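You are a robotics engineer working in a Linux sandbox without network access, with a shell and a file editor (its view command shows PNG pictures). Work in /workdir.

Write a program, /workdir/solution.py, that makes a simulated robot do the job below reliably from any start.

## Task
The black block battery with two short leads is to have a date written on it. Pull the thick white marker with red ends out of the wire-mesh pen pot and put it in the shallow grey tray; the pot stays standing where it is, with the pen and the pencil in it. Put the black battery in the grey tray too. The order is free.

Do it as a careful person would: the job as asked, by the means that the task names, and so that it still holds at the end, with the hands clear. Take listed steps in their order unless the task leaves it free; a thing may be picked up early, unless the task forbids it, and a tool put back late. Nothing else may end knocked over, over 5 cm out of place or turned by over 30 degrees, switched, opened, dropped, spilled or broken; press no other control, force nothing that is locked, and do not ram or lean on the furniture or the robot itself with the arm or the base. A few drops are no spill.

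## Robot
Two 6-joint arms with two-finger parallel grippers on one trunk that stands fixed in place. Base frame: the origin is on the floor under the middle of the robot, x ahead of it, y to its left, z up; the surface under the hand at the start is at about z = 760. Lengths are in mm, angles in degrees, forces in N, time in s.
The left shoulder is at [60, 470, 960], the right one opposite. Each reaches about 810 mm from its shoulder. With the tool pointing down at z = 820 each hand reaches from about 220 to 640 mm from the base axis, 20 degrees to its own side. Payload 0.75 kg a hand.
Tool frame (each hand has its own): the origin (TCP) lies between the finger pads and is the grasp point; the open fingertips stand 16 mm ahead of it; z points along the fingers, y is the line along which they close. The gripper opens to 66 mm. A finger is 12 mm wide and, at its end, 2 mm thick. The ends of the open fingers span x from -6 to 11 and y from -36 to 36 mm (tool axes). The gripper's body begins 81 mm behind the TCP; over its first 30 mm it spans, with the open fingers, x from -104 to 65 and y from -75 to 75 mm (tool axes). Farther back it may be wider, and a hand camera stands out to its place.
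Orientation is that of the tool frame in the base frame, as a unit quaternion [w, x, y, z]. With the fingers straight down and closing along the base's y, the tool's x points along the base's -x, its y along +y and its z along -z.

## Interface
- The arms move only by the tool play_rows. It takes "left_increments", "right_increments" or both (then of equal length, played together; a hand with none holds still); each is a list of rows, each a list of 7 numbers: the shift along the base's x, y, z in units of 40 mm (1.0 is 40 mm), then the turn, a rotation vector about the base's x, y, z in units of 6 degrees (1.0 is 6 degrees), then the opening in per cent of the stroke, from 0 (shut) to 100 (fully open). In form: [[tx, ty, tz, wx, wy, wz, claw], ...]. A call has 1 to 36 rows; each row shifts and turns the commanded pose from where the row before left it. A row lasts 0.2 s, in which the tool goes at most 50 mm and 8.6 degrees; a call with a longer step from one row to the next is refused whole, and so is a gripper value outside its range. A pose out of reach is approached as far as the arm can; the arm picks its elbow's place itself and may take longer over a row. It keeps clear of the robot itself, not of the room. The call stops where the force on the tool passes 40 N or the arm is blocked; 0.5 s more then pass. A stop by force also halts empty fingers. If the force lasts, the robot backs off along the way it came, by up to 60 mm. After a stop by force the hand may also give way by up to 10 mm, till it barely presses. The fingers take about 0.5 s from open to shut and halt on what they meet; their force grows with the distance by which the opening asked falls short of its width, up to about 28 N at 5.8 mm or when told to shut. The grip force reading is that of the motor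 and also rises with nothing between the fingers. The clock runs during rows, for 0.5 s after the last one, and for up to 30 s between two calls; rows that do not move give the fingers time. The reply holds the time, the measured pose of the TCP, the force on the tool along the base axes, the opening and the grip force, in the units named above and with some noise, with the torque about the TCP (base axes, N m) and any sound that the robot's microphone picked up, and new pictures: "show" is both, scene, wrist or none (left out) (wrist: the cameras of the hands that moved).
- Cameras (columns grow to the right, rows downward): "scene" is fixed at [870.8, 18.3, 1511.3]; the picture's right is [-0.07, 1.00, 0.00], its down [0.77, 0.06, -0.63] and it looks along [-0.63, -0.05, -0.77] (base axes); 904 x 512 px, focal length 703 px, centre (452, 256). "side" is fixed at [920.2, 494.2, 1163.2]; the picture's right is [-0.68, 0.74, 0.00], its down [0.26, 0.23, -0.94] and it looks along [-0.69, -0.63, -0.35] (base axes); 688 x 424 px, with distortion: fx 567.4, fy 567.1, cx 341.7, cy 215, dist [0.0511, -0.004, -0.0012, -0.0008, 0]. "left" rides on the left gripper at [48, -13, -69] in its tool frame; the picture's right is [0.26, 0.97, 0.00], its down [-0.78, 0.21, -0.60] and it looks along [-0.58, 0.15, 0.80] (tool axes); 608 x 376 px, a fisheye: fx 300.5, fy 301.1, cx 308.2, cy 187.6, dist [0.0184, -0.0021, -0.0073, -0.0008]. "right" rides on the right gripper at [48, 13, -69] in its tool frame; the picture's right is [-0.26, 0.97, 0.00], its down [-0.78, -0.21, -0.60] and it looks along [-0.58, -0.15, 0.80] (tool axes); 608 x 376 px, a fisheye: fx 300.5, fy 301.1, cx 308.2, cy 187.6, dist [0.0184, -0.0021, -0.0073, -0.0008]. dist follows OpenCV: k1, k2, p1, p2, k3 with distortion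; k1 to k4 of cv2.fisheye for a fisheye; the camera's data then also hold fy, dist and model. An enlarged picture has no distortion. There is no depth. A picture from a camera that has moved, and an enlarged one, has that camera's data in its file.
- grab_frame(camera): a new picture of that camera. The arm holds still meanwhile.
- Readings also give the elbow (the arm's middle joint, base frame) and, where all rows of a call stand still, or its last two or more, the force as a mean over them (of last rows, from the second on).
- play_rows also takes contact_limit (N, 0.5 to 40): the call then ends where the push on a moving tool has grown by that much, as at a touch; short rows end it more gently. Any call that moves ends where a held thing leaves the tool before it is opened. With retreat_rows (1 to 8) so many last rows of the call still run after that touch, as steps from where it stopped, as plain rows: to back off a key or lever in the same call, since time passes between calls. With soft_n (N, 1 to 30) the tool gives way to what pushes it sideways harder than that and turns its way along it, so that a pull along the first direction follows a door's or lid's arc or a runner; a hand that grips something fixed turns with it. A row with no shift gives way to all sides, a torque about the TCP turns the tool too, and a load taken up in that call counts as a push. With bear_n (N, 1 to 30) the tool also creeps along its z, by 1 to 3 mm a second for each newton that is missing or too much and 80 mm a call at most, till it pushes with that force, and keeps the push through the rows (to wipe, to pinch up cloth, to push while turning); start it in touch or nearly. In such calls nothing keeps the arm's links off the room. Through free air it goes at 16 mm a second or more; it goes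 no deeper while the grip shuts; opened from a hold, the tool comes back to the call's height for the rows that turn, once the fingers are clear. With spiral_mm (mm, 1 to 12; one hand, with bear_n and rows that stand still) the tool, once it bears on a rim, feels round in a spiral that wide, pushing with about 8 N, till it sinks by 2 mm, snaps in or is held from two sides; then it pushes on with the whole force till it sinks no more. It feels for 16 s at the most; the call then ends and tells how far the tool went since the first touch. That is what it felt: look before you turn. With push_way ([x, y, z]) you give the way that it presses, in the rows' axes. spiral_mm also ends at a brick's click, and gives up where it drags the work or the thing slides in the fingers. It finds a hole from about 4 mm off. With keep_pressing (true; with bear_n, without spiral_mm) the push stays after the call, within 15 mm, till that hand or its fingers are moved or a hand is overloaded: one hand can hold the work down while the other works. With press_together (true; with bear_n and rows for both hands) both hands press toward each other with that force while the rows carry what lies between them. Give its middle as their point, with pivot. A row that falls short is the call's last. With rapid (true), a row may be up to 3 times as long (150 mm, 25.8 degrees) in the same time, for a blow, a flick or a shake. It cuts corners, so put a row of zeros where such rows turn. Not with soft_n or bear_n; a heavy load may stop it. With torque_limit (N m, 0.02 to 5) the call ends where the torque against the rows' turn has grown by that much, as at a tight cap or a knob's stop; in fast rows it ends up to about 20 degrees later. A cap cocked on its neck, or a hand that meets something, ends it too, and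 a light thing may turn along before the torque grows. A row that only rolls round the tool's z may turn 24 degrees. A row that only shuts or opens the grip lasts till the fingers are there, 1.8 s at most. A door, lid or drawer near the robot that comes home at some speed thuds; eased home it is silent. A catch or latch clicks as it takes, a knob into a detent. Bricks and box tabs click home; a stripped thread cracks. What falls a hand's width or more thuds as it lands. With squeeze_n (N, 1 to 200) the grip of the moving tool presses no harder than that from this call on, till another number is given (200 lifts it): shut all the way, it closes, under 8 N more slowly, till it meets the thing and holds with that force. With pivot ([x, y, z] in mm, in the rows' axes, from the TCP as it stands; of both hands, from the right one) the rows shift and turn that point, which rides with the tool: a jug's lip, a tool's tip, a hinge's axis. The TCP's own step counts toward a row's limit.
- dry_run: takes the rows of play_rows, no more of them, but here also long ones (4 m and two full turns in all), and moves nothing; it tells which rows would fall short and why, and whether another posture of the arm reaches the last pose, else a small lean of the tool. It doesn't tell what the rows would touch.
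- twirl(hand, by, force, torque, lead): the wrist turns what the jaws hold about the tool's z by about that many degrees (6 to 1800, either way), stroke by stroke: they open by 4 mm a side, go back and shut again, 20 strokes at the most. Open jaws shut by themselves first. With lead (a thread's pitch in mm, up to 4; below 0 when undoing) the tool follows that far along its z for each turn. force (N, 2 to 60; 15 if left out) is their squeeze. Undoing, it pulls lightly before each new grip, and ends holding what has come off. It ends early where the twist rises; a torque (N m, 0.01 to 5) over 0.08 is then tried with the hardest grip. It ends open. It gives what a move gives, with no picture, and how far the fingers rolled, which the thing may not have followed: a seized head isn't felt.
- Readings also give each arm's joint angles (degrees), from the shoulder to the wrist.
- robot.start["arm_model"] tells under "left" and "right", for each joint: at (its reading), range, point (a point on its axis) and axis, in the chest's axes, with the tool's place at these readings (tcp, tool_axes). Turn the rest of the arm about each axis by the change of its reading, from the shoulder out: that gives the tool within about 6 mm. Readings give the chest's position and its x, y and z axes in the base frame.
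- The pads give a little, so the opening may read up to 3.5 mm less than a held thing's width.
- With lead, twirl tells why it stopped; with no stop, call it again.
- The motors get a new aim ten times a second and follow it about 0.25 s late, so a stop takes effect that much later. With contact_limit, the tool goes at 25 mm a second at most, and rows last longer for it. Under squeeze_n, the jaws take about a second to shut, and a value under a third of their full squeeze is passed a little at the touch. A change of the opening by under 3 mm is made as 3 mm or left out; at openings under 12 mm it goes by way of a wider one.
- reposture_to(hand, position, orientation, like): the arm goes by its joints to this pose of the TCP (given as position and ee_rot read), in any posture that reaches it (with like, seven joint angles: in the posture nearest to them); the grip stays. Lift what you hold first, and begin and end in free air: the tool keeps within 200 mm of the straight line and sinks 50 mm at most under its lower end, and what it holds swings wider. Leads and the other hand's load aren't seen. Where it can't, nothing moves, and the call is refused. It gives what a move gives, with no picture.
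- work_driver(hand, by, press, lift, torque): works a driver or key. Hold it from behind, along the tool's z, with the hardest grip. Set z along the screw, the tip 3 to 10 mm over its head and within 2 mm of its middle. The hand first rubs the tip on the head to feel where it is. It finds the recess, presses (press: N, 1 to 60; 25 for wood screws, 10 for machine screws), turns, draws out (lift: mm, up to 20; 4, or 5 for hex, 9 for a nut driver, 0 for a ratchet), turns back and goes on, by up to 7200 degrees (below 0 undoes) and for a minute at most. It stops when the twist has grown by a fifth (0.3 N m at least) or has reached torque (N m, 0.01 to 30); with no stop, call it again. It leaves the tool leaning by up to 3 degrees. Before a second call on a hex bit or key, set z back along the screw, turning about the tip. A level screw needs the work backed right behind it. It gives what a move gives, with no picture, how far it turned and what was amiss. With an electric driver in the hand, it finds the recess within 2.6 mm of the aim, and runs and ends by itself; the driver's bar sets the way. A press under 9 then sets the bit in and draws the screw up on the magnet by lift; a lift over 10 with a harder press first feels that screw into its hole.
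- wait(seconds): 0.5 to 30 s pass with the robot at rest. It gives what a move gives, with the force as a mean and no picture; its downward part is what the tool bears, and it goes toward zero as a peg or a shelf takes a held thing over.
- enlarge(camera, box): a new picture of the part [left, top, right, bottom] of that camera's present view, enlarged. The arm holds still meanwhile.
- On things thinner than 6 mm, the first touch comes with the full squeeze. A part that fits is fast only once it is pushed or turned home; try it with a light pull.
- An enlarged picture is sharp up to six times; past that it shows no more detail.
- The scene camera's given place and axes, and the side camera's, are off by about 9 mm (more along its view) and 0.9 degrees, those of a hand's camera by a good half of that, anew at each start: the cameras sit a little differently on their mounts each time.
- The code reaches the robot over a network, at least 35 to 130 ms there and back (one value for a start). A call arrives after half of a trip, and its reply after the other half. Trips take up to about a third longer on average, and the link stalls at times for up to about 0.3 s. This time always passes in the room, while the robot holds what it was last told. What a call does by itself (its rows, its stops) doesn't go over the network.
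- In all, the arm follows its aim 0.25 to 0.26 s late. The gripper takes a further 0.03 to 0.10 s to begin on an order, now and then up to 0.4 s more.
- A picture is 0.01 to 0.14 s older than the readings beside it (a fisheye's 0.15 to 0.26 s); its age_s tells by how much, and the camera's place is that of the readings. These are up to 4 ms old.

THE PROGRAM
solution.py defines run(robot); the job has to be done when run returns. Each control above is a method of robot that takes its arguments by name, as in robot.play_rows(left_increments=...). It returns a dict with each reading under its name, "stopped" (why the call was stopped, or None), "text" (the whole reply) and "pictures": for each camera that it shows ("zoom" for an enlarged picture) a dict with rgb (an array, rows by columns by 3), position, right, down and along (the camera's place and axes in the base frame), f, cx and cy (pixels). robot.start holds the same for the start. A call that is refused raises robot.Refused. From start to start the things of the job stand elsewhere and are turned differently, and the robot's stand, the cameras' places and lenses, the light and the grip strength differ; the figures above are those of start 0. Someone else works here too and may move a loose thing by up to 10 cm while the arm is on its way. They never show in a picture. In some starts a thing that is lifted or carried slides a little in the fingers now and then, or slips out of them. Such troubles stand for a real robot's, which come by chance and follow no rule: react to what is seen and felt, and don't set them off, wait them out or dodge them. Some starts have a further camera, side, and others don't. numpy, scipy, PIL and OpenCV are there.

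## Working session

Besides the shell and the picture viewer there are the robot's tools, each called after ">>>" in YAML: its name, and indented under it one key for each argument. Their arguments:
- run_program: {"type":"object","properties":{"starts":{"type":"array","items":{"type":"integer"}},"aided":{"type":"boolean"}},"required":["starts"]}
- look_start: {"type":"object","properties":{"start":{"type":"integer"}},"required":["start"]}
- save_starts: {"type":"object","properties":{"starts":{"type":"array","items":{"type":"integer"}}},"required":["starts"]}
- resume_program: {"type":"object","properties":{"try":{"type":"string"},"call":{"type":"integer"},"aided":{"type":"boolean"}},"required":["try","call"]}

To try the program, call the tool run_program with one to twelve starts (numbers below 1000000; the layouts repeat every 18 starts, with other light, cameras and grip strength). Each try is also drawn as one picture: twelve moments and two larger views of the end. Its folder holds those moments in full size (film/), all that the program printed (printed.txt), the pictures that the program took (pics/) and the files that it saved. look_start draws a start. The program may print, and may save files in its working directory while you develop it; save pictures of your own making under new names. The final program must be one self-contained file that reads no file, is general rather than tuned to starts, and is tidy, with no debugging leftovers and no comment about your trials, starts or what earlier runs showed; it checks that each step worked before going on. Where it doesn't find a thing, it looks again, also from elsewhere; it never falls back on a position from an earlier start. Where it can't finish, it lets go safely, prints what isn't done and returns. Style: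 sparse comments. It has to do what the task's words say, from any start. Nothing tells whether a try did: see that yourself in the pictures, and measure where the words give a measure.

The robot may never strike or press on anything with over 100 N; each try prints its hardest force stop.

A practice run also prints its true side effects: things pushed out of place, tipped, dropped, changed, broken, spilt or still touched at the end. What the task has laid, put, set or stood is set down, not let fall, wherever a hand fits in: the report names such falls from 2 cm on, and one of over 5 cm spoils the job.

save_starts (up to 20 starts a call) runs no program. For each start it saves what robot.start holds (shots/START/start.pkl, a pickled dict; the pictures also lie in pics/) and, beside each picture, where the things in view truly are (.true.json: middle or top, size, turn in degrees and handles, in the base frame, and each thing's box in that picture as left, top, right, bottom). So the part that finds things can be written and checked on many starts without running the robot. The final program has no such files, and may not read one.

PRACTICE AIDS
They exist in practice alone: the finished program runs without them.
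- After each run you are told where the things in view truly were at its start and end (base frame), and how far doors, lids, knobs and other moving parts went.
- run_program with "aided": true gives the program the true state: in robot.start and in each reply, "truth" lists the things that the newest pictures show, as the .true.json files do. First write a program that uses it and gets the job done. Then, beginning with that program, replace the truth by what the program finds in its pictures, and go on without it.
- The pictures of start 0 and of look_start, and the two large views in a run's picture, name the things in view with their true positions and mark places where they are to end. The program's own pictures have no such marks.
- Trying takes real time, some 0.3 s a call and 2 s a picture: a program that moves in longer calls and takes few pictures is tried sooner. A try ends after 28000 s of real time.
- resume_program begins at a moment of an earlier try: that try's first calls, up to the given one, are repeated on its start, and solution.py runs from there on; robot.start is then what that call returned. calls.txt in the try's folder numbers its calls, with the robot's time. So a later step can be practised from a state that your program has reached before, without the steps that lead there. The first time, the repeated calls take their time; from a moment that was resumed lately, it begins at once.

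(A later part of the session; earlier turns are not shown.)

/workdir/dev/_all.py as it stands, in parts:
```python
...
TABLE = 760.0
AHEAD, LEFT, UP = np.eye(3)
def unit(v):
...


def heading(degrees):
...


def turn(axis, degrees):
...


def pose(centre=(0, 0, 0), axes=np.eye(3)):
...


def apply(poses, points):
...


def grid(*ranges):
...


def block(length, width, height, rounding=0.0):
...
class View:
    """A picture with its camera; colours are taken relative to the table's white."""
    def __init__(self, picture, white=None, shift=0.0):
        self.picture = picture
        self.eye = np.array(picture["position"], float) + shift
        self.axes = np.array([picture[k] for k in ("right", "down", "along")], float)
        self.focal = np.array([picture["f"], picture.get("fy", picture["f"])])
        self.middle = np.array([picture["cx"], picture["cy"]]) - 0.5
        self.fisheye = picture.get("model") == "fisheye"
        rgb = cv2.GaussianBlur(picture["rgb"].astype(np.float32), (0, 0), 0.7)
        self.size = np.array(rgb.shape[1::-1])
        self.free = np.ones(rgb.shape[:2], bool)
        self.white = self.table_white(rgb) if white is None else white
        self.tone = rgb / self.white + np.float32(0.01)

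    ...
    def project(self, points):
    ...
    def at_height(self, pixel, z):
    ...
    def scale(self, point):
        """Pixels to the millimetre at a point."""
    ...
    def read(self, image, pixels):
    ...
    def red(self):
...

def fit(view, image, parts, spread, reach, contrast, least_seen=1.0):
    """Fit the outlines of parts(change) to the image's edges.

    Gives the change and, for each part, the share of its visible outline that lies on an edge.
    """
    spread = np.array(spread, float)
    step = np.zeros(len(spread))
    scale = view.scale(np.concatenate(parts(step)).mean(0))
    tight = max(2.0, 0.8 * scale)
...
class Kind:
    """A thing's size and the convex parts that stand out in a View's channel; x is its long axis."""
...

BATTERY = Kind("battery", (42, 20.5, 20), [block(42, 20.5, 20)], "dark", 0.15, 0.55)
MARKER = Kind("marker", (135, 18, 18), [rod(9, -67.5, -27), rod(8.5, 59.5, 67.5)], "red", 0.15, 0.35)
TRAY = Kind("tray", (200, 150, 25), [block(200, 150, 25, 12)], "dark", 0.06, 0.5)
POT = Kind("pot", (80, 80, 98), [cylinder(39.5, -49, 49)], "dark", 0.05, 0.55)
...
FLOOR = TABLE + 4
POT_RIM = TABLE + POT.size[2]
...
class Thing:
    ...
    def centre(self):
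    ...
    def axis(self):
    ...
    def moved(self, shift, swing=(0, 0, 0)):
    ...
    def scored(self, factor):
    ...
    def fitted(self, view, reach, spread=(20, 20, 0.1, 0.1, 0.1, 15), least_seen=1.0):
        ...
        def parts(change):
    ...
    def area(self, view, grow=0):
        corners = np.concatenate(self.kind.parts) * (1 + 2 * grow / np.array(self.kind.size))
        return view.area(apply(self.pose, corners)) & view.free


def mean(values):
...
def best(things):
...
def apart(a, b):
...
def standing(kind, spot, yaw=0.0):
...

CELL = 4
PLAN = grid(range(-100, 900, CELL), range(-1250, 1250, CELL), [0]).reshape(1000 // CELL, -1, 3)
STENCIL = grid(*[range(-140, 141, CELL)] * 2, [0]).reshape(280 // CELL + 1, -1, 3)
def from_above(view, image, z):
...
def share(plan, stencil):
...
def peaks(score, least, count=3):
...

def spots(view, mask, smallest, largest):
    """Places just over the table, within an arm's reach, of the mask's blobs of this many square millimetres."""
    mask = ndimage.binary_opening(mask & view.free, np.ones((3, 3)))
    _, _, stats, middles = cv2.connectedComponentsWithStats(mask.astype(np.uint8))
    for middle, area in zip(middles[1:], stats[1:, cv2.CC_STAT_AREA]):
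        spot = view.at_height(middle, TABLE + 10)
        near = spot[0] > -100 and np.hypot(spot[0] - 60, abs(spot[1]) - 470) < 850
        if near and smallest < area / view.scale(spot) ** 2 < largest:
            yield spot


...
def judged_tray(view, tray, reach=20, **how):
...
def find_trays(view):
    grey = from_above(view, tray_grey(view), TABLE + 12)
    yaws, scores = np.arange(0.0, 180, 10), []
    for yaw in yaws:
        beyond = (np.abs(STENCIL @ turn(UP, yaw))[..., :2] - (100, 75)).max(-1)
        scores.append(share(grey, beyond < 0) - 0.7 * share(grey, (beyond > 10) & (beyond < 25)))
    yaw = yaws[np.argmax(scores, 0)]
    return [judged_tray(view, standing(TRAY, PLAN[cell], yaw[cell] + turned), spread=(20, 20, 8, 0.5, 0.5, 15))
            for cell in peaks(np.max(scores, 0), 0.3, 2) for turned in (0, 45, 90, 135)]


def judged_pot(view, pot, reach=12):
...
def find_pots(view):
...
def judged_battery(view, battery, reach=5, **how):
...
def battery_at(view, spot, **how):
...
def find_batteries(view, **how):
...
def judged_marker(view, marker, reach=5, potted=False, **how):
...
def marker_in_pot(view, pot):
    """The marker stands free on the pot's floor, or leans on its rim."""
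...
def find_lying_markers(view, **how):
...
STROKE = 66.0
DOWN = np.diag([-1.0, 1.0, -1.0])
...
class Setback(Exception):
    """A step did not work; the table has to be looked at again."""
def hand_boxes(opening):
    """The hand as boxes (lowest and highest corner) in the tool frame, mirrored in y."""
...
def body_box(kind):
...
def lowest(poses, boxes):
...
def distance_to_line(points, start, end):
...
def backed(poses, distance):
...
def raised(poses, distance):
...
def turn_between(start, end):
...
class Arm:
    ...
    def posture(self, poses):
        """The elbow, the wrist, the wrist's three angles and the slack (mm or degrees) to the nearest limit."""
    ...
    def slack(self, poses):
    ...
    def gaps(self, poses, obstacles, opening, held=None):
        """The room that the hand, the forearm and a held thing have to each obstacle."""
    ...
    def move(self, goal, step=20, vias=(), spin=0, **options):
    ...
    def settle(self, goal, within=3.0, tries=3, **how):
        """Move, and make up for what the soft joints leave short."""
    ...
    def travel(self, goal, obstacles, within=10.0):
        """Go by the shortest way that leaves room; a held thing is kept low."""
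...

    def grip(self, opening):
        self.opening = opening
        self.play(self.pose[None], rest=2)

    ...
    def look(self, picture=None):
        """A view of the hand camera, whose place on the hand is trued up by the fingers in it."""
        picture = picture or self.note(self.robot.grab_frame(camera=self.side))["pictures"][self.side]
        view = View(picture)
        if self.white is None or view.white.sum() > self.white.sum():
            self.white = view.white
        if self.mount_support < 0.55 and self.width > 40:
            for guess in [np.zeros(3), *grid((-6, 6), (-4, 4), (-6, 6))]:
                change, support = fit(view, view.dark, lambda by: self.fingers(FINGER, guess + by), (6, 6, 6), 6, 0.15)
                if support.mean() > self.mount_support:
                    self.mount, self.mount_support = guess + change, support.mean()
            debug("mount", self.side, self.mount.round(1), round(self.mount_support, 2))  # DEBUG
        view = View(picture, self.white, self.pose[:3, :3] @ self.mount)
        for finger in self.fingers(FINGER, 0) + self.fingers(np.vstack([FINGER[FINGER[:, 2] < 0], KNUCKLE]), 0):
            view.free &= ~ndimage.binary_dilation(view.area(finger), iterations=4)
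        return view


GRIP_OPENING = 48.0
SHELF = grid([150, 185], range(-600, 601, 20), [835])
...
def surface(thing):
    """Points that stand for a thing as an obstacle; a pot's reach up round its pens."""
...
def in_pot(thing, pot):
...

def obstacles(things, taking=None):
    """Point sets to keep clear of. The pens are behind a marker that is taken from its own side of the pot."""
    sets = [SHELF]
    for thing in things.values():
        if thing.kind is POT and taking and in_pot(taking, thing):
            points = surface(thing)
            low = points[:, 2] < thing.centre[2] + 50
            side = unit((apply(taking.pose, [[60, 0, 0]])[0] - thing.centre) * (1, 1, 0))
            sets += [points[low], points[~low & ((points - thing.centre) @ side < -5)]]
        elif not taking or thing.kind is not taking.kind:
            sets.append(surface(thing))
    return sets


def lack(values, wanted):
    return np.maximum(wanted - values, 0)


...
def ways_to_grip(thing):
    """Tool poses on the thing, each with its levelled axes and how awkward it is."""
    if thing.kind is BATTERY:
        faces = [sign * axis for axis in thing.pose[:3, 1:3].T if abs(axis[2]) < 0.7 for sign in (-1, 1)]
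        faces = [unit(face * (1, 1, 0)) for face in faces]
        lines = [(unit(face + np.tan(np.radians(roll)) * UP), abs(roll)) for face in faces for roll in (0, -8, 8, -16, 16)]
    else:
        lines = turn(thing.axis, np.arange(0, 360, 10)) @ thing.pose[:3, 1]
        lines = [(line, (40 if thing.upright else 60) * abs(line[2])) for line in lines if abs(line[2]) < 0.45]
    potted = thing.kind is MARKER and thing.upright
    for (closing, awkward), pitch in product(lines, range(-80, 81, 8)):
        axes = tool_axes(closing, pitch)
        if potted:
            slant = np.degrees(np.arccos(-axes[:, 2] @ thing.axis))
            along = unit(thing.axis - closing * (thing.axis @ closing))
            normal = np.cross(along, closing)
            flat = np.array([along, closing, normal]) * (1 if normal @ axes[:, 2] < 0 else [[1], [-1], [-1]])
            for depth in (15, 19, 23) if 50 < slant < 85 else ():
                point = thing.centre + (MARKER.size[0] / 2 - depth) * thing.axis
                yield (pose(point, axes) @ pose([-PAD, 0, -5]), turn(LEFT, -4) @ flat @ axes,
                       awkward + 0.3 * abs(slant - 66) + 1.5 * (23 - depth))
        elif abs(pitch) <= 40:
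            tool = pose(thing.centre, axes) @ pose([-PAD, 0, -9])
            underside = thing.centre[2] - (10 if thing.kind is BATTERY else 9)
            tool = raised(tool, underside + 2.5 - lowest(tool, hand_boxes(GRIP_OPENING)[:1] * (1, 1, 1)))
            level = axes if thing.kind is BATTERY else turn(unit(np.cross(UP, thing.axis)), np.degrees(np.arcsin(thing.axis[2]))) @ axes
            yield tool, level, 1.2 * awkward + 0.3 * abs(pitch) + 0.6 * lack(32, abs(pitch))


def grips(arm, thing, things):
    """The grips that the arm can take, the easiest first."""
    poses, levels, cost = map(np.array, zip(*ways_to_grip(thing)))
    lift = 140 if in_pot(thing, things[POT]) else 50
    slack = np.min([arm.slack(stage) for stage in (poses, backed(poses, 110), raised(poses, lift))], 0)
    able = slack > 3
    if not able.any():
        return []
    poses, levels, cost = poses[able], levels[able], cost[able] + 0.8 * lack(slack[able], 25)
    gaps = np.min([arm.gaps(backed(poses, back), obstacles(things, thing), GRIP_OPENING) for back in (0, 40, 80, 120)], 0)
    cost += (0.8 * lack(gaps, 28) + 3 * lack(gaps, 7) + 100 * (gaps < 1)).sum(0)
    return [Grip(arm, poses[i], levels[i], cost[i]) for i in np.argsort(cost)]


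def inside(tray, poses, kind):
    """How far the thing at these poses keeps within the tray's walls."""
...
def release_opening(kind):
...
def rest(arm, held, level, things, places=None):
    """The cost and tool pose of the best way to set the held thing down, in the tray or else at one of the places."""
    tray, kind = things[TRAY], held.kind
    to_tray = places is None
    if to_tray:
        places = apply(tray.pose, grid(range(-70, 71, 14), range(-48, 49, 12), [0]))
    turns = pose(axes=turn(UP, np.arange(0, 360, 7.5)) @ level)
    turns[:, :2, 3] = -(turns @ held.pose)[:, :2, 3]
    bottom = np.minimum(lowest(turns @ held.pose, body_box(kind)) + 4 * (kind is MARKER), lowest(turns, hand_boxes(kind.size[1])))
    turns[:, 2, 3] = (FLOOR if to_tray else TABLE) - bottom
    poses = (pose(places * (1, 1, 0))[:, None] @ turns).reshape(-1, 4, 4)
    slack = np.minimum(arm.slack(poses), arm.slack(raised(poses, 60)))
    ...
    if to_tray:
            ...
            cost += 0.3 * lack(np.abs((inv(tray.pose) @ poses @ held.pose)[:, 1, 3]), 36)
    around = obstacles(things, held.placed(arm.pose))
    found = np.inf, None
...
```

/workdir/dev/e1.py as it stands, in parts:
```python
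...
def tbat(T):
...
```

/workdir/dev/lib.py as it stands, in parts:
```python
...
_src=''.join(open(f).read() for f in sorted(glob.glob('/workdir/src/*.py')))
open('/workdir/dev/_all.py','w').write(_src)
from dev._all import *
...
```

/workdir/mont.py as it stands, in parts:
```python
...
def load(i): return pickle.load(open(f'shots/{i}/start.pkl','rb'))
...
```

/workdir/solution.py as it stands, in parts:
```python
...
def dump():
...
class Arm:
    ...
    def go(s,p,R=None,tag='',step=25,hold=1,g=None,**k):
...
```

```bash
cd /workdir; python - <<'E'
p='src/e_plan.py';s=open(p).read()
a=s.index('def obstacles');b=s.index('def lack')
s=s[:a]+'''def obstacles(things, *but):
    return [SHELF] + [surface(thing) for kind, thing in things.items() if kind not in but]


def obstacles_round(thing, things):
    """The pens stand behind a marker that is taken from its own side of the pot."""
    pot = things[POT]
    if not in_pot(thing, pot):
        return obstacles(things, thing.kind)
    points = surface(pot)
    low = points[:, 2] < pot.centre[2] + 50
    behind = (points - pot.centre) @ unit((plug_of(thing) - pot.centre) * (1, 1, 0) + 0.1 * LEFT) < -5
    return obstacles(things, MARKER, POT) + [points[low], points[~low & behind]]


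'''+s[b:]
s=s.replace('obstacles(things, thing), GRIP','obstacles_round(thing, things), GRIP').replace('obstacles(things, held.placed(arm.pose))','obstacles(things, kind)').replace('[:1] * (1, 1, 1)','[:1]')
s=s.replace('0.3 * abs(pitch) + 0.6 * lack(32, abs(pitch))','0.3 * abs(pitch) + 0.6 * max(abs(pitch) - 32, 0)')
s+='''

def table_places(arm, view, things):
    """Bare places on the table that this arm reaches with ease."""
    bare = share(from_above(view, view.level > 0.6, TABLE), norm(STENCIL, axis=-1) < 50) > 0.97
    bare |= apart(PLAN, things[BATTERY].centre) < 8
    places = PLAN[::4, ::4][bare[::4, ::4]]
    return places[apart(places, arm.shoulder) < 570]


def crowding(arm, poses, points, eyes):
    """How much the arm at these poses is in the way of work at the points, and of the cameras' sight of them."""
    elbow, wrist = arm.posture(poses)[:2]
    bracket = apply(poses, [[-85, 0, -110]])[:, 0]
    body = np.stack([(arm.shoulder + elbow) / 2, elbow, (elbow + wrist) / 2, wrist, bracket, poses[:, :3, 3]], 1)
    cost = 3 * lack(apart(body[:, :, None], points).min((1, 2)), 330)
    for weight, eye in zip((3, 1), eyes):
        cost += weight * np.mean([lack(distance_to_line(body, eye, point).min(1), 130) for point in points], 0)
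    return cost


def parking(arm, points, eyes):
    bearings = np.sign(arm.shoulder[1]) * np.arange(-30.0, 91, 15)
    spots = pose(arm.shoulder + 250 * heading(bearings) + 70 * UP, turn(UP, bearings) @ DOWN)
    poses = np.concatenate([arm.pose[None], spots])
    return poses[np.argmin(crowding(arm, poses, points, eyes) + 0.03 * norm(poses[:, :3, 3] - arm.pose[:3, 3], axis=1))]
'''
open(p,'w').write(s)
p='src/c_find.py';s=open(p).read()
s=s.replace('''CELL = 4''','''def plug_of(marker):
    return marker.centre + 63.5 * marker.axis


def levelled(thing):
    """The thing turned the least bit that puts one of its faces flat."""
    normals = np.concatenate([thing.pose[:3, :3].T, -thing.pose[:3, :3].T])
    top = normals[normals[:, 2].argmax()]
    return thing.moved(0, unit(np.cross(top, UP)) * np.degrees(np.arccos(min(top[2], 1))))


CELL = 4''')
s=s.replace('''    return [judged_tray(view, standing(TRAY, PLAN[cell], yaw[cell] + turned), spread=(20, 20, 8, 0.5, 0.5, 15))
            for cell in peaks(np.max(scores, 0), 0.3, 2) for turned in (0, 45, 90, 135)]''','''    trays = [judged_tray(view, standing(TRAY, PLAN[cell], yaw[cell] + turned), spread=(20, 20, 8, 0.5, 0.5, 15))
             for cell in peaks(np.max(scores, 0), 0.3, 2) for turned in (0, 45, 90, 135)]
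    return [levelled(tray.moved(view.at_height(view.project(tray.centre), TABLE + 12.5) - tray.centre)) for tray in trays]''')
s+='''

def judged_plug(view, marker, reach=4):
    plug = replace(marker, kind=PLUG).fitted(view, reach, (12, 12, 12, 0.1, 0.1, 0.1), 0.7)
    return replace(plug.scored(mean(view.red[plug.area(view, -2)] > 0.25)), kind=MARKER)


def find_plugs(view, marker):
    """The marker shifted so that its plug lies on one of the red blobs."""
    plug = plug_of(marker)
    found = []
    for middle, area in blobs((view.red > 0.25) & view.free):
        ray = view.ray(middle)
        spot = view.eye + ray * ((plug - view.eye) @ ray)
        if norm(spot - plug) < 130 and 50 < area / view.scale(spot) ** 2 < 700:
            found.append(judged_plug(view, marker.moved(spot - plug), 6))
    return found
'''
s=s.replace('''def spots(view''','''def blobs(mask):
    mask = ndimage.binary_opening(mask, np.ones((3, 3)))
    _, _, stats, middles = cv2.connectedComponentsWithStats(mask.astype(np.uint8))
    return zip(middles[1:], stats[1:, cv2.CC_STAT_AREA])


def spots(view''').replace('''    mask = ndimage.binary_opening(mask & view.free, np.ones((3, 3)))
    _, _, stats, middles = cv2.connectedComponentsWithStats(mask.astype(np.uint8))
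    for middle, area in zip(middles[1:], stats[1:, cv2.CC_STAT_AREA]):
''','''    for middle, area in blobs(mask & view.free):
''')
s=s.replace('''TRAY = Kind(''','''PLUG = Kind("plug", MARKER.size, MARKER.parts[1:], "red", 0.15, 0.35)
TRAY = Kind(''')
s=s.replace('''        corners = np.concatenate(self.kind.parts) * (1 + 2 * grow / np.array(self.kind.size))
        return view.area(apply(self.pose, corners)) & view.free''','''        corners = np.concatenate(self.kind.parts)
        corners = corners + (corners - corners.mean(0)) * 2 * grow / np.ptp(corners, axis=0)
        return view.area(apply(self.pose, corners)) & view.free''')
s=s.replace('"dark", 0.15, 0.55)','"dark", 0.15, 0.72)').replace('"red", 0.15, 0.35)\nPLUG','"red", 0.15, 0.45)\nPLUG')
open(p,'w').write(s)
E
cat > src/f_job.py <<'E'


ROUNDS = 12
HOVER = 110
CLOSE_UP = {"spread": (12, 12, 8, 3, 3, 10), "least_seen": 0.5}


class Job:
    def __init__(self, robot):
        self.robot = robot
        self.arms = [Arm(robot, side) for side in ("left", "right")]
        self.cameras = [name for name in ("scene", "side") if name in robot.start["pictures"]]
        self.eyes = [np.array(robot.start["pictures"][name]["position"], float) for name in self.cameras]
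        self.things, self.mistakes = {}, []
        self.overview = None

    def other(self, arm):
        return self.arms[arm is self.arms[0]]

    def fixed_view(self, camera):
        return View(self.robot.grab_frame(camera=camera)["pictures"][camera])

    def enlarged(self, camera, view, point, radius):
        middle, half = view.project(point), radius * view.scale(point)
        box = np.clip([middle - half, middle + half], 0, view.size).round().astype(int)
        if camera is None or (box[1] - box[0]).min() < 16:
            return view
        return View(self.robot.enlarge(camera=camera, box=box.ravel().tolist())["pictures"]["zoom"], view.white)

    def views(self):
        """The fixed cameras; then these again with the arms aside; then the hand cameras over the table."""
        for again in (False, True):
            if again and not any([self.park(arm) for arm in self.arms]):
                break
            for camera in self.cameras:
                view = self.fixed_view(camera)
                self.overview = view if camera == "scene" else self.overview
                yield camera, view
        middle = self.work_points().mean(0)
        for arm in sorted(self.arms, key=lambda arm: apart(arm.shoulder, middle)):
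            self.park(self.other(arm))
            towards = np.degrees(np.arctan2(*(middle - arm.shoulder)[1::-1]))
            for bearing, radius in ((towards, 430), (towards + 30, 430), (towards - 30, 430), (towards, 300)):
                arm.opening = STROKE
                spot = arm.shoulder + radius * heading(bearing) + 50 * UP
                arm.travel(pose(spot, turn(UP, bearing) @ turn(LEFT, -20) @ DOWN), obstacles(self.things), 30)
                yield None, arm.look()

    def sightings(self, camera, view, wanted):
        """The best candidates in one view, checked in enlarged pictures where the camera is a fixed one."""
        how = CLOSE_UP if camera is None else {}
        seen = {TRAY: best(find_trays(view)), POT: best(find_pots(view))}
        if seen[POT] and seen[POT].score > 0.3 and wanted & {POT, MARKER}:
            near = self.enlarged(camera, view, seen[POT].centre + 25 * UP, 100)
            seen[POT] = best([seen[POT], judged_pot(near, seen[POT], 8)])
            seen[MARKER] = marker_in_pot(near, seen[POT])
        pot = seen[POT] if seen[POT] and seen[POT].score > 0.45 else self.things.get(POT)
        for kind, find, radius in ((BATTERY, find_batteries, 50), (MARKER, find_lying_markers, 90)):
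            if kind not in wanted or (seen.get(kind) and seen[kind].score > kind.sure):
                continue
            guesses = [guess for guess in find(view, **how) if guess.score > 0.15 and not self.ruled_out(guess, pot)]
            for guess in sorted(guesses, key=lambda guess: -guess.score)[:3]:
                near = self.enlarged(camera, view, guess.centre, radius)
                if near is not view:
                    guess = battery_at(near, guess.centre) if kind is BATTERY else judged_marker(near, guess, spread=(6, 6, 4, 3, 3, 4))
                seen[kind] = best(filter(None, [seen.get(kind), guess]))
                if guess.score > 0.85:
                    break
        debug("seen", camera, *[show(thing) for thing in seen.values() if thing])  # DEBUG
        return {kind: thing for kind, thing in seen.items() if thing and thing.score > 0.65 * kind.sure}

    def ruled_out(self, guess, pot):
        at_pot = pot and distance_to_line(pot.centre * (1, 1, 0), *apply(guess.pose, [-20 * AHEAD, 20 * AHEAD]) * (1, 1, 0)).min() < 40
        return at_pot or sum(kind is guess.kind and apart(place, guess.centre) < 40 for kind, place in self.mistakes) > 1

    def survey(self):
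        """Find all four things afresh. Each camera is a little off, so later views are laid over the first."""
        found, wanted = {}, {TRAY, POT, BATTERY, MARKER}
        for camera, view in self.views():
            seen = self.sightings(camera, view, wanted)
            shifts = [found[kind].centre - seen[kind].centre for kind in (TRAY, POT) if kind in seen and kind not in wanted]
            shift = next((shift * (1, 1, 0) for shift in shifts if norm(shift) < 70), 0)
            for kind in wanted & seen.keys():
                found[kind] = best(filter(None, [found.get(kind), seen[kind].moved(shift)]))
            wanted -= {kind for kind, thing in found.items() if thing.score > kind.sure}
            self.things.update(found)
            if not wanted:
                break
        self.things = found

    def work_points(self):
        return np.array([thing.centre for thing in self.things.values()] or grid([420], (-200, 0, 200), [TABLE]))

    def park(self, arm):
        goal = parking(arm, self.work_points(), self.eyes)
        if np.allclose(goal, arm.pose) or norm(goal[:3, 3] - arm.pose[:3, 3]) < 40:
            return False
        arm.travel(goal, obstacles(self.things), 30)
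        return True

    def stowed(self, kind):
        thing, tray = self.things.get(kind), self.things.get(TRAY)
        return bool(thing and tray and inside(tray, thing.pose, kind) > -8)

    def plan(self, thing, arms):
        """The easiest grip, and the places on the table where the other arm takes over if the tray is too far."""
        cheapest, choice = np.inf, None
        for arm in arms:
            for to_tray in (True, False):
                places = None if to_tray else table_places(self.other(arm), self.overview, self.things)
                for grip in grips(arm, thing, self.things)[:40 if to_tray else 6]:
                    cost = grip.cost + 0.03 * norm(turn_between(arm.pose, grip.pose)) + (0 if to_tray else 45)
                    if cost < cheapest and (to_tray or len(places)):
                        held = Thing(thing.kind, inv(grip.pose) @ thing.pose)
                        cost += rest(arm, held, grip.level, self.things, places)[0]
                        if cost < cheapest:
                            cheapest, choice = cost, (grip, places)
        if not choice:
            raise Setback(f"the {thing.kind.name} is out of reach")
        debug("plan", choice[0].arm.side, "cost", round(choice[0].cost), round(cheapest), "tray" if choice[1] is None else "relay",  # DEBUG
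              choice[0].pose[:3, 3].round(), "z", choice[0].pose[:3, 2].round(2), "y", choice[0].pose[:3, 1].round(2))  # DEBUG
        return choice

    def shift_all(self, shift):
        self.things = {kind: thing.moved(shift * (1, 1, 0)) for kind, thing in self.things.items()}

    def seek(self, arm, thing):
        """Find the thing in the hand camera. Only there is its place known closely enough to grip it."""
        view = arm.look()
        if thing.kind is BATTERY:
            guesses = [levelled(guess) for guess in find_batteries(view, **CLOSE_UP)]
        else:
            guesses = find_plugs(view, thing) if thing.upright else find_lying_markers(view, **CLOSE_UP)
        debug("seek", *map(show, guesses))  # DEBUG
        guesses = [guess for guess in guesses if guess.score > 0.6 * thing.kind.sure and apart(guess.centre, thing.centre) < 150]
        if not guesses:
            self.mistakes.append((thing.kind, thing.centre))
            raise Setback(f"the {thing.kind.name} is not where it was seen")
        seen = max(guesses, key=lambda guess: guess.score - apart(guess.centre, thing.centre) / 400)
        if apart(seen.centre, thing.centre) < 35:
            self.shift_all(seen.centre - thing.centre)
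        elif in_pot(thing, self.things[POT]):
            self.things[POT] = self.things[POT].moved((seen.centre - thing.centre) * (1, 1, 0))
        self.things[thing.kind] = seen
        return seen

    def track(self, arm, thing):
        """How the thing, seen from close by, lies off its expected pose: a shift and a turn about the vertical."""
        view = arm.look()
        if thing.kind is BATTERY:
            seen = judged_battery(view, thing, 12, **CLOSE_UP)
        elif thing.upright:
            seen = best([judged_plug(view, thing, 8), *find_plugs(view, thing)])
        else:
            seen = judged_marker(view, thing, 10, spread=(8, 8, 5, 2, 2, 4), least_seen=0.4)
        debug("track", show(seen), (seen.centre - thing.centre).round(1), turn_between(thing.pose, seen.pose).round(1))  # DEBUG
        if seen.score < 0.5 * thing.kind.sure or norm(seen.centre - thing.centre) > 22:
            raise Setback(f"the {thing.kind.name} is not before the fingers")
        return pose(seen.centre, turn(UP, turn_between(thing.pose, seen.pose)[2])) @ pose(-thing.centre)

    def approach(self, kind):
        """Bring a hand before the thing, following it if it has been moved."""
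        thing = self.things[kind]
        grip, places = self.plan(thing, self.arms)
        for _ in range(4):
            arm = grip.arm
            self.park(self.other(arm))
            arm.opening = STROKE
            arm.travel(backed(grip.pose, HOVER) @ pose([15, 0, 0]), obstacles(self.things))
            thing, hover = self.seek(arm, thing), grip
            grip, places = self.plan(thing, self.arms)
            if (grip.arm is arm and norm(grip.pose[:3, 3] - hover.pose[:3, 3]) < 35
                    and norm(turn_between(grip.pose, hover.pose)) < 25):
                return grip, places
        raise Setback(f"the {kind.name} does not keep its place")

    def pick(self, kind, grip):
        arm, goal, thing = grip.arm, grip.pose, self.things[kind]
        arm.opening = GRIP_OPENING
        arm.settle(backed(goal, 75), 8)
        arm.settle(backed(goal, 40), 4)
        for attempt in range(4):
            change = self.track(arm, thing)
            self.shift_all(apply(change, thing.centre[None])[0] - thing.centre)
            goal, thing = change @ goal, replace(thing, pose=change @ thing.pose)
            miss = (inv(arm.pose) @ goal)[:3, 3]
            debug("miss", miss.round(1))  # DEBUG
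            if (np.abs(miss) < (4, 3, 3.5)).all() or attempt == 3:
                break
            arm.reach(goal)
        if norm(miss) > 9:
            raise Setback(f"the fingers did not get round the {kind.name}")
        arm.grip(0)
        debug("width", arm.width)  # DEBUG
        if not -5 < arm.width - kind.size[1] < 2.5:
            raise Setback(f"the fingers did not close on the {kind.name}")
        held = inv(arm.pose) @ thing.pose
        held[1, 3] *= thing.upright
        arm.held = Thing(kind, held)
        if in_pot(thing, self.things[POT]):
            self.draw_out(arm, thing)
        else:
            arm.settle(raised(arm.pose, 45), 12)
        del self.things[kind]

    def draw_out(self, arm, marker):
        """Lift in short steps, so that the soft arm keeps its line and the cap passes clear of the rim."""
        way, start = unit(marker.axis + UP), arm.pose
        start = pose(4 * unit((self.things[POT].centre - marker.centre) * (1, 1, 0))) @ start
        for _ in range(10):
            risen = (arm.pose - start)[:3, 3] @ way
            if risen > POT_RIM - FLOOR + 22:
                return
            arm.settle(pose((risen + 25) * way) @ start, 30, step=12)
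        raise Setback("the marker does not come out of the pot")

    def tray_seen(self, arm):
        """Check the tray from the hand; where that fails, from the fixed cameras."""
        tray, view = self.things[TRAY], arm.look()
        view.free &= ~ndimage.binary_dilation(view.area(apply(arm.pose @ arm.held.pose, block(*arm.held.kind.size))), iterations=10)
        seen = best(judged_tray(view, tray, reach, spread=(12, 12, 5, 3, 3, 4), least_seen=0.25) for reach in (12, 30))
        debug("tray", show(seen), (seen.centre - tray.centre).round(1), turn_between(tray.pose, seen.pose).round(1))  # DEBUG
        if seen.score > 0.45 and apart(seen.centre, tray.centre) < 35:
            self.shift_all(seen.centre - tray.centre)
            self.things[TRAY] = self.things[TRAY].moved(0, turn_between(tray.pose, seen.pose) * UP)
            return True
        for camera in self.cameras:
            seen = best(find_trays(self.fixed_view(camera)))
            debug("tray", camera, seen and show(seen))  # DEBUG
            if seen and seen.score > 0.4:
                if apart(seen.centre, tray.centre) < 35:
                    return True
                self.things[TRAY] = seen
                break
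        return False

    def place(self, grip, places):
        arm, kind = grip.arm, grip.arm.held.kind
        for attempt in range(4):
            goal = rest(arm, arm.held, grip.level, self.things, places)[1]
            if goal is None:
                places = table_places(self.other(arm), self.overview, self.things)
                continue
            arm.travel(raised(goal, 50), obstacles(self.things))
            before = self.things[TRAY]
            if places is not None or self.tray_seen(arm):
                goal = self.things[TRAY].pose @ inv(before.pose) @ goal
                debug("goal", goal[:3, 3].round(), (goal @ arm.held.pose)[:3, 3].round(), "z", goal[:3, 2].round(2), arm.slack(goal).round())  # DEBUG
                arm.settle(raised(goal, 42), 5)
                if arm.set_down(goal):
                    self.things[kind] = Thing(kind, arm.pose @ arm.held.pose)
                    arm.release(release_opening(kind))
                    return
                arm.settle(raised(goal, 50), 12)
        raise Setback(f"no place was found for the {kind.name}")

    def let_go(self, arm):
        """Set down whatever is held, and draw the open hand back."""
        if arm.held:
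            arm.set_down(raised(arm.pose, TABLE - lowest(arm.pose @ arm.held.pose, body_box(arm.held.kind))))
        if lowest(arm.pose, hand_boxes(arm.width)) < TABLE + 190:
            arm.release(max(arm.opening, arm.width + 16))

    def work(self):
        setbacks = {BATTERY: 0, MARKER: 0}
        for _ in range(ROUNDS):
            kind = None
            try:
                self.survey()
                undone = [kind for kind in setbacks if kind in self.things and not self.stowed(kind)]
                if not undone or not {TRAY, POT} <= self.things.keys():
                    return
                kind = min(undone, key=lambda kind: setbacks[kind] // 3)
                grip, places = self.approach(kind)
                self.pick(kind, grip)
                self.place(grip, places)
            except (Setback, self.robot.Refused) as setback:
                print(f"Trying again: {setback}")
                if kind:
                    setbacks[kind] += 1
                for arm in self.arms:
                    self.let_go(arm)
            for arm in self.arms:
                self.park(arm)


def run(robot):
    robot = watched(robot)  # DEBUG
    job = Job(robot)
    job.work()
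    for arm in job.arms:
        job.park(arm)
    undone = [kind.name for kind in (BATTERY, MARKER) if not job.stowed(kind)]
    print(f"Not done: the tray does not hold the {' or the '.join(undone)}." if undone else "Both lie in the tray.")
E
python - <<'E'
p='/workdir/src/d_arm.py';s=open(p).read()
s=s.replace('''    def grip(self, opening):''','''    def reach(self, goal):
        """Move gently; a stop that is only the joints' friction passes at the next go."""
        for _ in range(4):
            self.move(goal, step=8, contact_limit=10)
            if norm(goal[:3, 3] - self.pose[:3, 3]) < (6 if self.stopped else 2.5):
                return

    def set_down(self, goal):
        """Lower what is held till it touches; tell whether that was about where it should."""
        self.settle(raised(goal, 24), 8, 1, step=8)
        for _ in range(4):
            before = self.pose[2, 3]
            self.move(raised(goal, -7), step=8, contact_limit=6)
            above = self.pose[2, 3] - goal[2, 3]
            if above < 3 or (self.stopped and before - self.pose[2, 3] < 2):
                break
        debug("above", round(above, 1))  # DEBUG
        return above < 14

    def release(self, opening):
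        self.held = None
        self.grip(min(opening, STROKE))
        back = unit(UP - self.pose[:3, 2])
        self.move(pose(90 * back) @ self.pose, step=15)

    def grip(self, opening):''')
open(p,'w').write(s)
E
cat > dev/dbg.py <<'E'


# ---- practice only
import pickle as _pickle, time as _time
_LOG = []
_STATE = {}
np.set_printoptions(suppress=True, linewidth=200)


def debug(*a):
    print(f"[{len(_LOG)}]", *a)


def show(t):
    yaw = np.degrees(np.arctan2(t.axis[1], t.axis[0]))
    return f"{t.kind.name}({t.centre[0]:.0f},{t.centre[1]:.0f},{t.centre[2]:.0f} yaw{yaw:.0f} el{np.degrees(np.arcsin(np.clip(t.axis[2], -1, 1))):.0f} s{t.score:.2f})"


def trace(arm, goal):
    r = _STATE.get("last")
    if r:
        print(f"   [{len(_LOG)}] t{r['time']} {arm.side} at", arm.pose[:3, 3].round(1), "err", (arm.pose - goal)[:3, 3].round(1), turn_between(goal, arm.pose).round(1),
              "F", r[arm.side + "_force"], "w", arm.width, "sl", arm.slack(arm.pose).round(), (arm.stopped or "")[:110], *[l for l in r["text"].splitlines() if "sound" in l or "hear" in l])


class watched:
    def __init__(self, robot):
        self._robot, self.start, self.Refused = robot, robot.start, robot.Refused
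        self._known = {}
        self._keep("start", {}, robot.start)

    def _keep(self, name, args, r):
        slim = {k: v for k, v in r.items() if k != "pictures"}
        slim["pictures"] = {c: {k: v for k, v in p.items() if k != "rgb"} for c, p in r.get("pictures", {}).items()}
        with open("log.pkl", "ab") as f:
            _pickle.dump((name, args, slim), f)
        _STATE["last"] = r
        truth = r.get("truth") or []
        for t in truth.get("things", []) if isinstance(truth, dict) else truth:
            if t["name"] in ("torch battery", "marker pen", "pen pot", "parts tray") and "centre" in t:
                c = np.array(t["centre"])
                if norm(c - self._known.get(t["name"], 0)) > 2:
                    self._known[t["name"]] = c
                    print(f"      TRUE {t['name']}", c, "yaw", t.get("yaw"), "tilt", t.get("tilt"))

    def __getattr__(self, name):
        def call(**args):
            r = getattr(self._robot, name)(**args)
            _LOG.append(name)
            self._keep(name, args, r)
            return r
        return call
E
cat > build.py <<'E'
import glob,sys
s=''.join(open(f).read() for f in sorted(glob.glob('/workdir/src/*.py')))
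if 'final' in sys.argv: s=''.join(l for l in s.splitlines(True) if not l.rstrip().endswith('# DEBUG'))
else: s+=open('/workdir/dev/dbg.py').read()
open('/workdir/solution.py','w').write(s)
E
sed -i "s#^open('/workdir/dev/_all.py','w').write(_src)#_src+=open('/workdir/dev/dbg.py').read()\nif not os.path.exists('/workdir/dev/_all.py') or open('/workdir/dev/_all.py').read()!=_src: open('/workdir/dev/_all.py','w').write(_src)#" dev/lib.py
cat > dev/pl.py <<'E'
from lib import *
import time
from e1 import tbat
class Fake:
    Refused=RuntimeError
    def __init__(s,i): s.start=load(i)
def things(i):
    T=lay(i)
    m=Thing(MARKER,pose(T['marker pen']['centre'],np.array([[0,0,1],[0,1,0],[-1,0,0.]]).T))
    return {TRAY:standing(TRAY,T['parts tray']['centre'],T['parts tray']['yaw']),POT:standing(POT,T['pen pot']['centre']),BATTERY:standing(BATTERY,tbat(T),T['torch battery']['yaw']),MARKER:m}
if __name__=='__main__':
  for i in map(int,sys.argv[1:]):
    J=Job(Fake(i));J.things=things(i);J.overview=View(J.robot.start['pictures']['scene']);print('---',i)
    for k in (BATTERY,BATTERY,MARKER):
        if J.stowed(k): continue
        t0=time.time();th=J.things[k];g,pl=J.plan(th,J.arms);held=Thing(k,inv(g.pose)@th.pose)
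        c,goal=rest(g.arm,held,g.level,J.things,pl);J.things[k]=Thing(k,goal@held.pose)
        print('     ',k.name,'gaps',g.arm.gaps(g.pose[None],obstacles_round(th,J.things),48).ravel().round(),'sl',g.arm.slack(g.pose).round(),'-> ',show(J.things[k]),'in',inside(J.things[TRAY],J.things[k].pose,k).round(),'sl',g.arm.slack(goal).round(),'gaps',g.arm.gaps(goal[None],obstacles(J.things,k),release_opening(k),held).ravel().round(),f'{time.time()-t0:.1f}s')
E
cd dev; OMP_NUM_THREADS=1 python pl.py 0 1 2 3 4 5 6 7 8 9 10 11 12 13 14 15 16 17
```

```text
--- 0
[0] plan right cost 2 48 relay [ 497. -197.  780.] z [-0.14  0.03 -0.99] y [0.22 0.97 0.  ]
      battery gaps [251. 226.  32.  77.] sl 61.0 ->  battery(348,-2,770 yaw129 el0 s0.00) in -109.0 sl 39.0 gaps [64. 32. 32. 60.] 0.6s
[0] plan left cost 17 22 tray [346.  -2. 786.] z [ 0.36 -0.23 -0.9 ] y [0.76 0.63 0.14]
      battery gaps [53. 28. 32. 68.] sl 40.0 ->  battery(450,194,774 yaw-88 el0 s0.00) in 26.0 sl 38.0 gaps [201.  29.  83. 114.] 0.3s
[0] plan left cost 33 46 tray [471. -29. 883.] z [ 0.17 -0.94 -0.31] y [0.98 0.17 0.  ]
      marker gaps [199.  66. 112.   7.  18.] sl 42.0 ->  marker(442,144,775 yaw180 el4 s0.00) in 29.0 sl 54.0 gaps [76. 17. 95. 18.] 1.7s
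--- 1
[0] plan right cost 0 47 relay [ 457. -185.  779.] z [ 0.  0. -1.] y [0.96 0.29 0.  ]
      battery gaps [190. 231.  85. 131.] sl 63.0 ->  battery(364,-2,770 yaw-13 el0 s0.00) in -145.0 sl 43.0 gaps [70. 82. 48. 81.] 0.4s
[0] plan left cost 0 9 tray [362.  -1. 779.] z [ 0.  0. -1.] y [-0.22 -0.97  0.  ]
      battery gaps [70. 75. 48. 81.] sl 36.0 ->  battery(423,193,774 yaw167 el0 s0.00) in 26.0 sl 79.0 gaps [170.  27.  96. 113.] 0.3s
[0] plan left cost 33 46 tray [521.  21. 883.] z [ 0.17 -0.94 -0.31] y [0.98 0.17 0.  ]
      marker gaps [241.  55.  91.   7.  18.] sl 49.0 ->  marker(475,213,775 yaw90 el4 s0.00) in 27.0 sl 66.0 gaps [214.  16. 110.  19.] 1.9s
--- 2
[0] plan right cost 7 17 tray [ 400. -205.  780.] z [-0.38  0.15 -0.91] y [0.36 0.93 0.  ]
      battery gaps [174. 160.  52.  98.] sl 86.0 ->  battery(371,97,774 yaw92 el-0 s0.00) in 45.0 sl 26.0 gaps [112.  25.  27.  50.] 0.8s
[0] plan left cost 34 51 tray [472. -28. 879.] z [-0.   -0.9  -0.44] y [-1.  0.  0.]
      marker gaps [216.  33.  71.   9.  12.] sl 66.0 ->  marker(412,117,774 yaw90 el4 s0.00) in 25.0 sl 49.0 gaps [151.  11.  71.  21.] 1.9s
--- 3
[0] plan right cost 23 41 tray [ 473. -224.  786.] z [ 0.54  0.01 -0.84] y [-0.24  0.96 -0.14]
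      battery gaps [175. 207.  58. 103.] sl 20.0 ->  battery(348,150,774 yaw67 el0 s0.00) in 27.0 sl 25.0 gaps [ 53.  11.  97. 115.] 0.6s
[0] plan left cost 33 45 tray [471. -29. 883.] z [ 0.17 -0.94 -0.31] y [0.98 0.17 0.  ]
      marker gaps [199.  55. 113.   7.  18.] sl 42.0 ->  marker(392,183,775 yaw-30 el4 s0.00) in 29.0 sl 60.0 gaps [155.  17.  75.  19.] 1.8s
--- 4
[0] plan right cost 51 68 tray [ 454. -183.  789.] z [ 0.26  0.52 -0.82] y [-0.62  0.74  0.28]
      battery gaps [178. 196.   7.  50.] sl 19.0 ->  battery(331,132,774 yaw-102 el0 s0.00) in 27.0 sl 32.0 gaps [77.  9. 40. 75.] 0.4s
[0] plan left cost 33 42 tray [421. -79. 883.] z [ 0.17 -0.94 -0.31] y [0.98 0.17 0.  ]
      marker gaps [152.  69. 114.   7.  18.] sl 33.0 ->  marker(396,166,775 yaw-22 el4 s0.00) in 27.0 sl 51.0 gaps [156.  16. 121.  24.] 1.8s
--- 5
[0] plan right cost 158 166 tray [ 450. -177.  781.] z [ 0.24  0.14 -0.96] y [-0.5   0.87  0.  ]
      battery gaps [175. 124.   0.  16.] sl 38.0 ->  battery(358,71,774 yaw-98 el0 s0.00) in 39.0 sl 33.0 gaps [92. 28. 51. 66.] 0.4s
[0] plan left cost 31 68 tray [422. -77. 879.] z [-0.   -0.9  -0.44] y [-1.  0.  0.]
      marker gaps [168.  33.  45.   9.  17.] sl 54.0 ->  marker(349,120,774 yaw-173 el4 s0.00) in 11.0 sl 57.0 gaps [ 21.  13. 135.  18.] 2.5s
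--- 6
[0] plan right cost 12 59 relay [ 436. -140.  781.] z [ 0.17  0.21 -0.96] y [-0.78  0.63  0.  ]
      battery gaps [159. 185.  19.  65.] sl 42.0 ->  battery(316,14,770 yaw-39 el0 s0.00) in -111.0 sl 57.0 gaps [76. 53. 30. 55.] 0.5s
[0] plan left cost 5 10 tray [316.  14. 781.] z [ 0.21 -0.17 -0.96] y [0.63 0.78 0.  ]
      battery gaps [45. 46. 34. 70.] sl 52.0 ->  battery(381,179,774 yaw-152 el-0 s0.00) in 26.0 sl 46.0 gaps [127.  25.  81.  98.] 0.3s
[0] plan left cost 38 54 tray [473.  20. 883.] z [-0.17 -0.94 -0.31] y [ 0.98 -0.17  0.  ]
      marker gaps [230.  64. 100.   6.  14.] sl 53.0 ->  marker(407,228,775 yaw128 el4 s0.00) in 29.0 sl 21.0 gaps [ 91.  17. 131.  18.] 2.2s
--- 7
[0] plan right cost 0 45 relay [ 492. -171.  779.] z [ 0.  0. -1.] y [0.09 1.   0.  ]
      battery gaps [239. 225. 101. 149.] sl 68.0 ->  battery(332,-18,770 yaw138 el0 s0.00) in -175.0 sl 67.0 gaps [75. 97. 29. 69.] 0.5s
[0] plan left cost 1 6 tray [334. -20. 779.] z [ 0.  0. -1.] y [0.68 0.74 0.  ]
      battery gaps [75. 92. 29. 69.] sl 39.0 ->  battery(418,178,774 yaw-95 el0 s0.00) in 27.0 sl 48.0 gaps [156.  29.  28.  43.] 0.3s
[0] plan left cost 33 52 tray [473.  69. 884.] z [-0.16 -0.89 -0.44] y [ 0.98 -0.17  0.  ]
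      marker gaps [232.  69.  75.   8.  14.] sl 55.0 ->  marker(436,225,775 yaw-8 el4 s0.00) in 29.0 sl 34.0 gaps [191.  12.  51.  17.] 1.9s
--- 8
[0] plan right cost 51 64 tray [ 384. -149.  789.] z [ 0.32  0.6  -0.74] y [-0.67  0.69  0.28]
      battery gaps [100. 165.  25.  71.] sl 16.0 ->  battery(395,149,774 yaw-121 el-0 s0.00) in 37.0 sl 25.0 gaps [119.  18.  67.  98.] 0.5s
[0] plan left cost 40 68 tray [472. -78. 879.] z [-0.   -0.95 -0.31] y [-1.  0.  0.]
      marker gaps [211.  26.  73.   6.  13.] sl 43.0 ->  marker(410,184,774 yaw150 el4 s0.00) in 23.0 sl 25.0 gaps [ 98.  15. 202.   8.] 2.3s
--- 9
[0] plan left cost 15 21 tray [666. 463. 784.] z [ 0.16 -0.12 -0.98] y [0.98 0.14 0.14]
      battery gaps [241. 284. 105. 161.] sl 25.0 ->  battery(292,788,774 yaw-172 el0 s0.00) in 27.0 sl 31.0 gaps [125.  30. 112. 127.] 0.3s
[0] plan left cost 33 49 tray [497. 667. 884.] z [ 0.58 -0.69 -0.44] y [0.77 0.64 0.  ]
      marker gaps [220.  95. 128.   8.  14.] sl 44.0 ->  marker(248,754,777 yaw-75 el4 s0.00) in 26.0 sl 32.0 gaps [ 34.  13. 116.  18.] 1.6s
--- 10
[0] plan right cost 2 50 relay [ 440. -143.  780.] z [ 0.   -0.14 -0.99] y [1.   0.03 0.  ]
      battery gaps [178. 155.  45.  87.] sl 38.0 ->  battery(380,30,770 yaw54 el-0 s0.00) in -109.0 sl 33.0 gaps [110.  60.  25.  58.] 0.7s
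[0] plan left cost 3 10 tray [378.  27. 780.] z [ 0.08  0.11 -0.99] y [ 0.81 -0.58  0.  ]
      battery gaps [101.  61.  28.  61.] sl 45.0 ->  battery(414,193,774 yaw152 el-0 s0.00) in 26.0 sl 92.0 gaps [170.  29.  65.  81.] 0.3s
[0] plan left cost 33 46 tray [521.  21. 883.] z [ 0.17 -0.94 -0.31] y [0.98 0.17 0.  ]
      marker gaps [241.  56.  95.   7.  18.] sl 49.0 ->  marker(469,191,775 yaw68 el4 s0.00) in 27.0 sl 88.0 gaps [230.  16. 102.  20.] 1.9s
--- 11
[0] plan right cost 7 32 tray [ 471. -126.  782.] z [ 0.24  0.33 -0.91] y [-0.81  0.59  0.  ]
      battery gaps [185. 150.  42.  85.] sl 29.0 ->  battery(329,134,774 yaw-96 el-0 s0.00) in 27.0 sl 17.0 gaps [62. 14. 22. 33.] 0.8s
[0] plan left cost 33 44 tray [421.  21. 883.] z [ 0.17 -0.94 -0.31] y [0.98 0.17 0.  ]
      marker gaps [152.  58.  72.   7.  18.] sl 30.0 ->  marker(377,176,775 yaw-15 el4 s0.00) in 29.0 sl 68.0 gaps [136.  17.  41.  20.] 1.9s
--- 12
[0] plan right cost 10 55 relay [ 471. -136.  783.] z [ 0.01  0.14 -0.99] y [0.07 0.99 0.14]
      battery gaps [218. 178.  30.  76.] sl 76.0 ->  battery(332,-18,770 yaw-154 el0 s0.00) in -137.0 sl 30.0 gaps [41. 58. 33. 67.] 0.6s
[0] plan left cost 1 9 tray [330. -19. 779.] z [ 0.  0. -1.] y [ 0.44 -0.9   0.  ]
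      battery gaps [44. 56. 30. 66.] sl 41.0 ->  battery(387,181,774 yaw4 el0 s0.00) in 26.0 sl 74.0 gaps [137.  26.  74.  90.] 0.3s
[0] plan left cost 33 50 tray [473.  22. 879.] z [-0.16 -0.89 -0.44] y [-0.98  0.17  0.  ]
      marker gaps [231.  33.  72.   8.  14.] sl 67.0 ->  marker(435,193,775 yaw98 el4 s0.00) in 27.0 sl 44.0 gaps [161.  12.  89.  18.] 2.0s
--- 13
[0] plan right cost 17 25 tray [ 468. -148.  779.] z [ 0.22  0.48 -0.85] y [ 0.91 -0.42  0.  ]
      battery gaps [181. 164.  22.  70.] sl 21.0 ->  battery(354,137,774 yaw-138 el-0 s0.00) in 26.0 sl 28.0 gaps [24. 29. 67. 83.] 0.4s
[0] plan left cost 33 60 tray [421. -29. 883.] z [ 0.17 -0.94 -0.31] y [0.98 0.17 0.  ]
      marker gaps [151.  55.  83.   7.  18.] sl 31.0 ->  marker(313,111,775 yaw105 el4 s0.00) in 16.0 sl 26.0 gaps [31. 20. 87. 13.] 2.5s
--- 14
[0] plan right cost 37 56 tray [ 389. -190.  783.] z [ 0.53  0.1  -0.84] y [ 0.39 -0.91  0.14]
      battery gaps [ 38. 148.  13.  51.] sl 17.0 ->  battery(419,87,774 yaw-142 el-0 s0.00) in 27.0 sl 31.0 gaps [77. 11. 48. 61.] 0.4s
[0] plan left cost 33 59 tray [421. -79. 883.] z [ 0.17 -0.94 -0.31] y [0.98 0.17 0.  ]
      marker gaps [152.  56.  75.   7.  18.] sl 33.0 ->  marker(419,143,775 yaw158 el4 s0.00) in 20.0 sl 26.0 gaps [ 57.  12. 158.  18.] 2.1s
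--- 15
[0] plan right cost 14 40 tray [ 338. -181.  779.] z [-0.14  0.51 -0.85] y [0.97 0.26 0.  ]
      battery gaps [ 85. 209.  23.  67.] sl 52.0 ->  battery(400,131,774 yaw45 el0 s0.00) in 26.0 sl 17.0 gaps [75.  9. 79. 92.] 0.9s
[0] plan left cost 33 58 tray [421. -79. 883.] z [ 0.17 -0.94 -0.31] y [0.98 0.17 0.  ]
      marker gaps [152.  69. 103.   7.  18.] sl 33.0 ->  marker(399,186,775 yaw158 el4 s0.00) in 22.0 sl 25.0 gaps [ 39.  13. 205.  17.] 2.5s
--- 16
[0] plan right cost 17 47 tray [ 415. -163.  782.] z [ 0.64  0.07 -0.77] y [-0.1   0.99  0.  ]
      battery gaps [103. 180. 110. 151.] sl 32.0 ->  battery(387,164,774 yaw-129 el0 s0.00) in 33.0 sl 12.0 gaps [ 85.  10.  89. 109.] 0.5s
[0] plan left cost 34 52 tray [522.  22. 879.] z [-0.   -0.9  -0.44] y [-1.  0.  0.]
      marker gaps [248.  43.  96.   9.  12.] sl 59.0 ->  marker(388,219,774 yaw38 el4 s0.00) in 27.0 sl 40.0 gaps [155.  11. 152.  19.] 2.2s
--- 17
[0] plan right cost 20 40 tray [ 382. -125.  778.] z [-0.19  0.61 -0.77] y [0.96 0.29 0.  ]
      battery gaps [132. 144.  24.  65.] sl 68.0 ->  battery(398,148,774 yaw-103 el-0 s0.00) in 34.0 sl 20.0 gaps [118.  12.  37.  63.] 0.8s
[0] plan left cost 33 46 tray [473. -28. 879.] z [-0.16 -0.89 -0.44] y [-0.98  0.17  0.  ]
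      marker gaps [231.  33.  76.   8.  14.] sl 50.0 ->  marker(454,153,775 yaw75 el4 s0.00) in 26.0 sl 74.0 gaps [209.  12.  98.  31.] 1.6s
```

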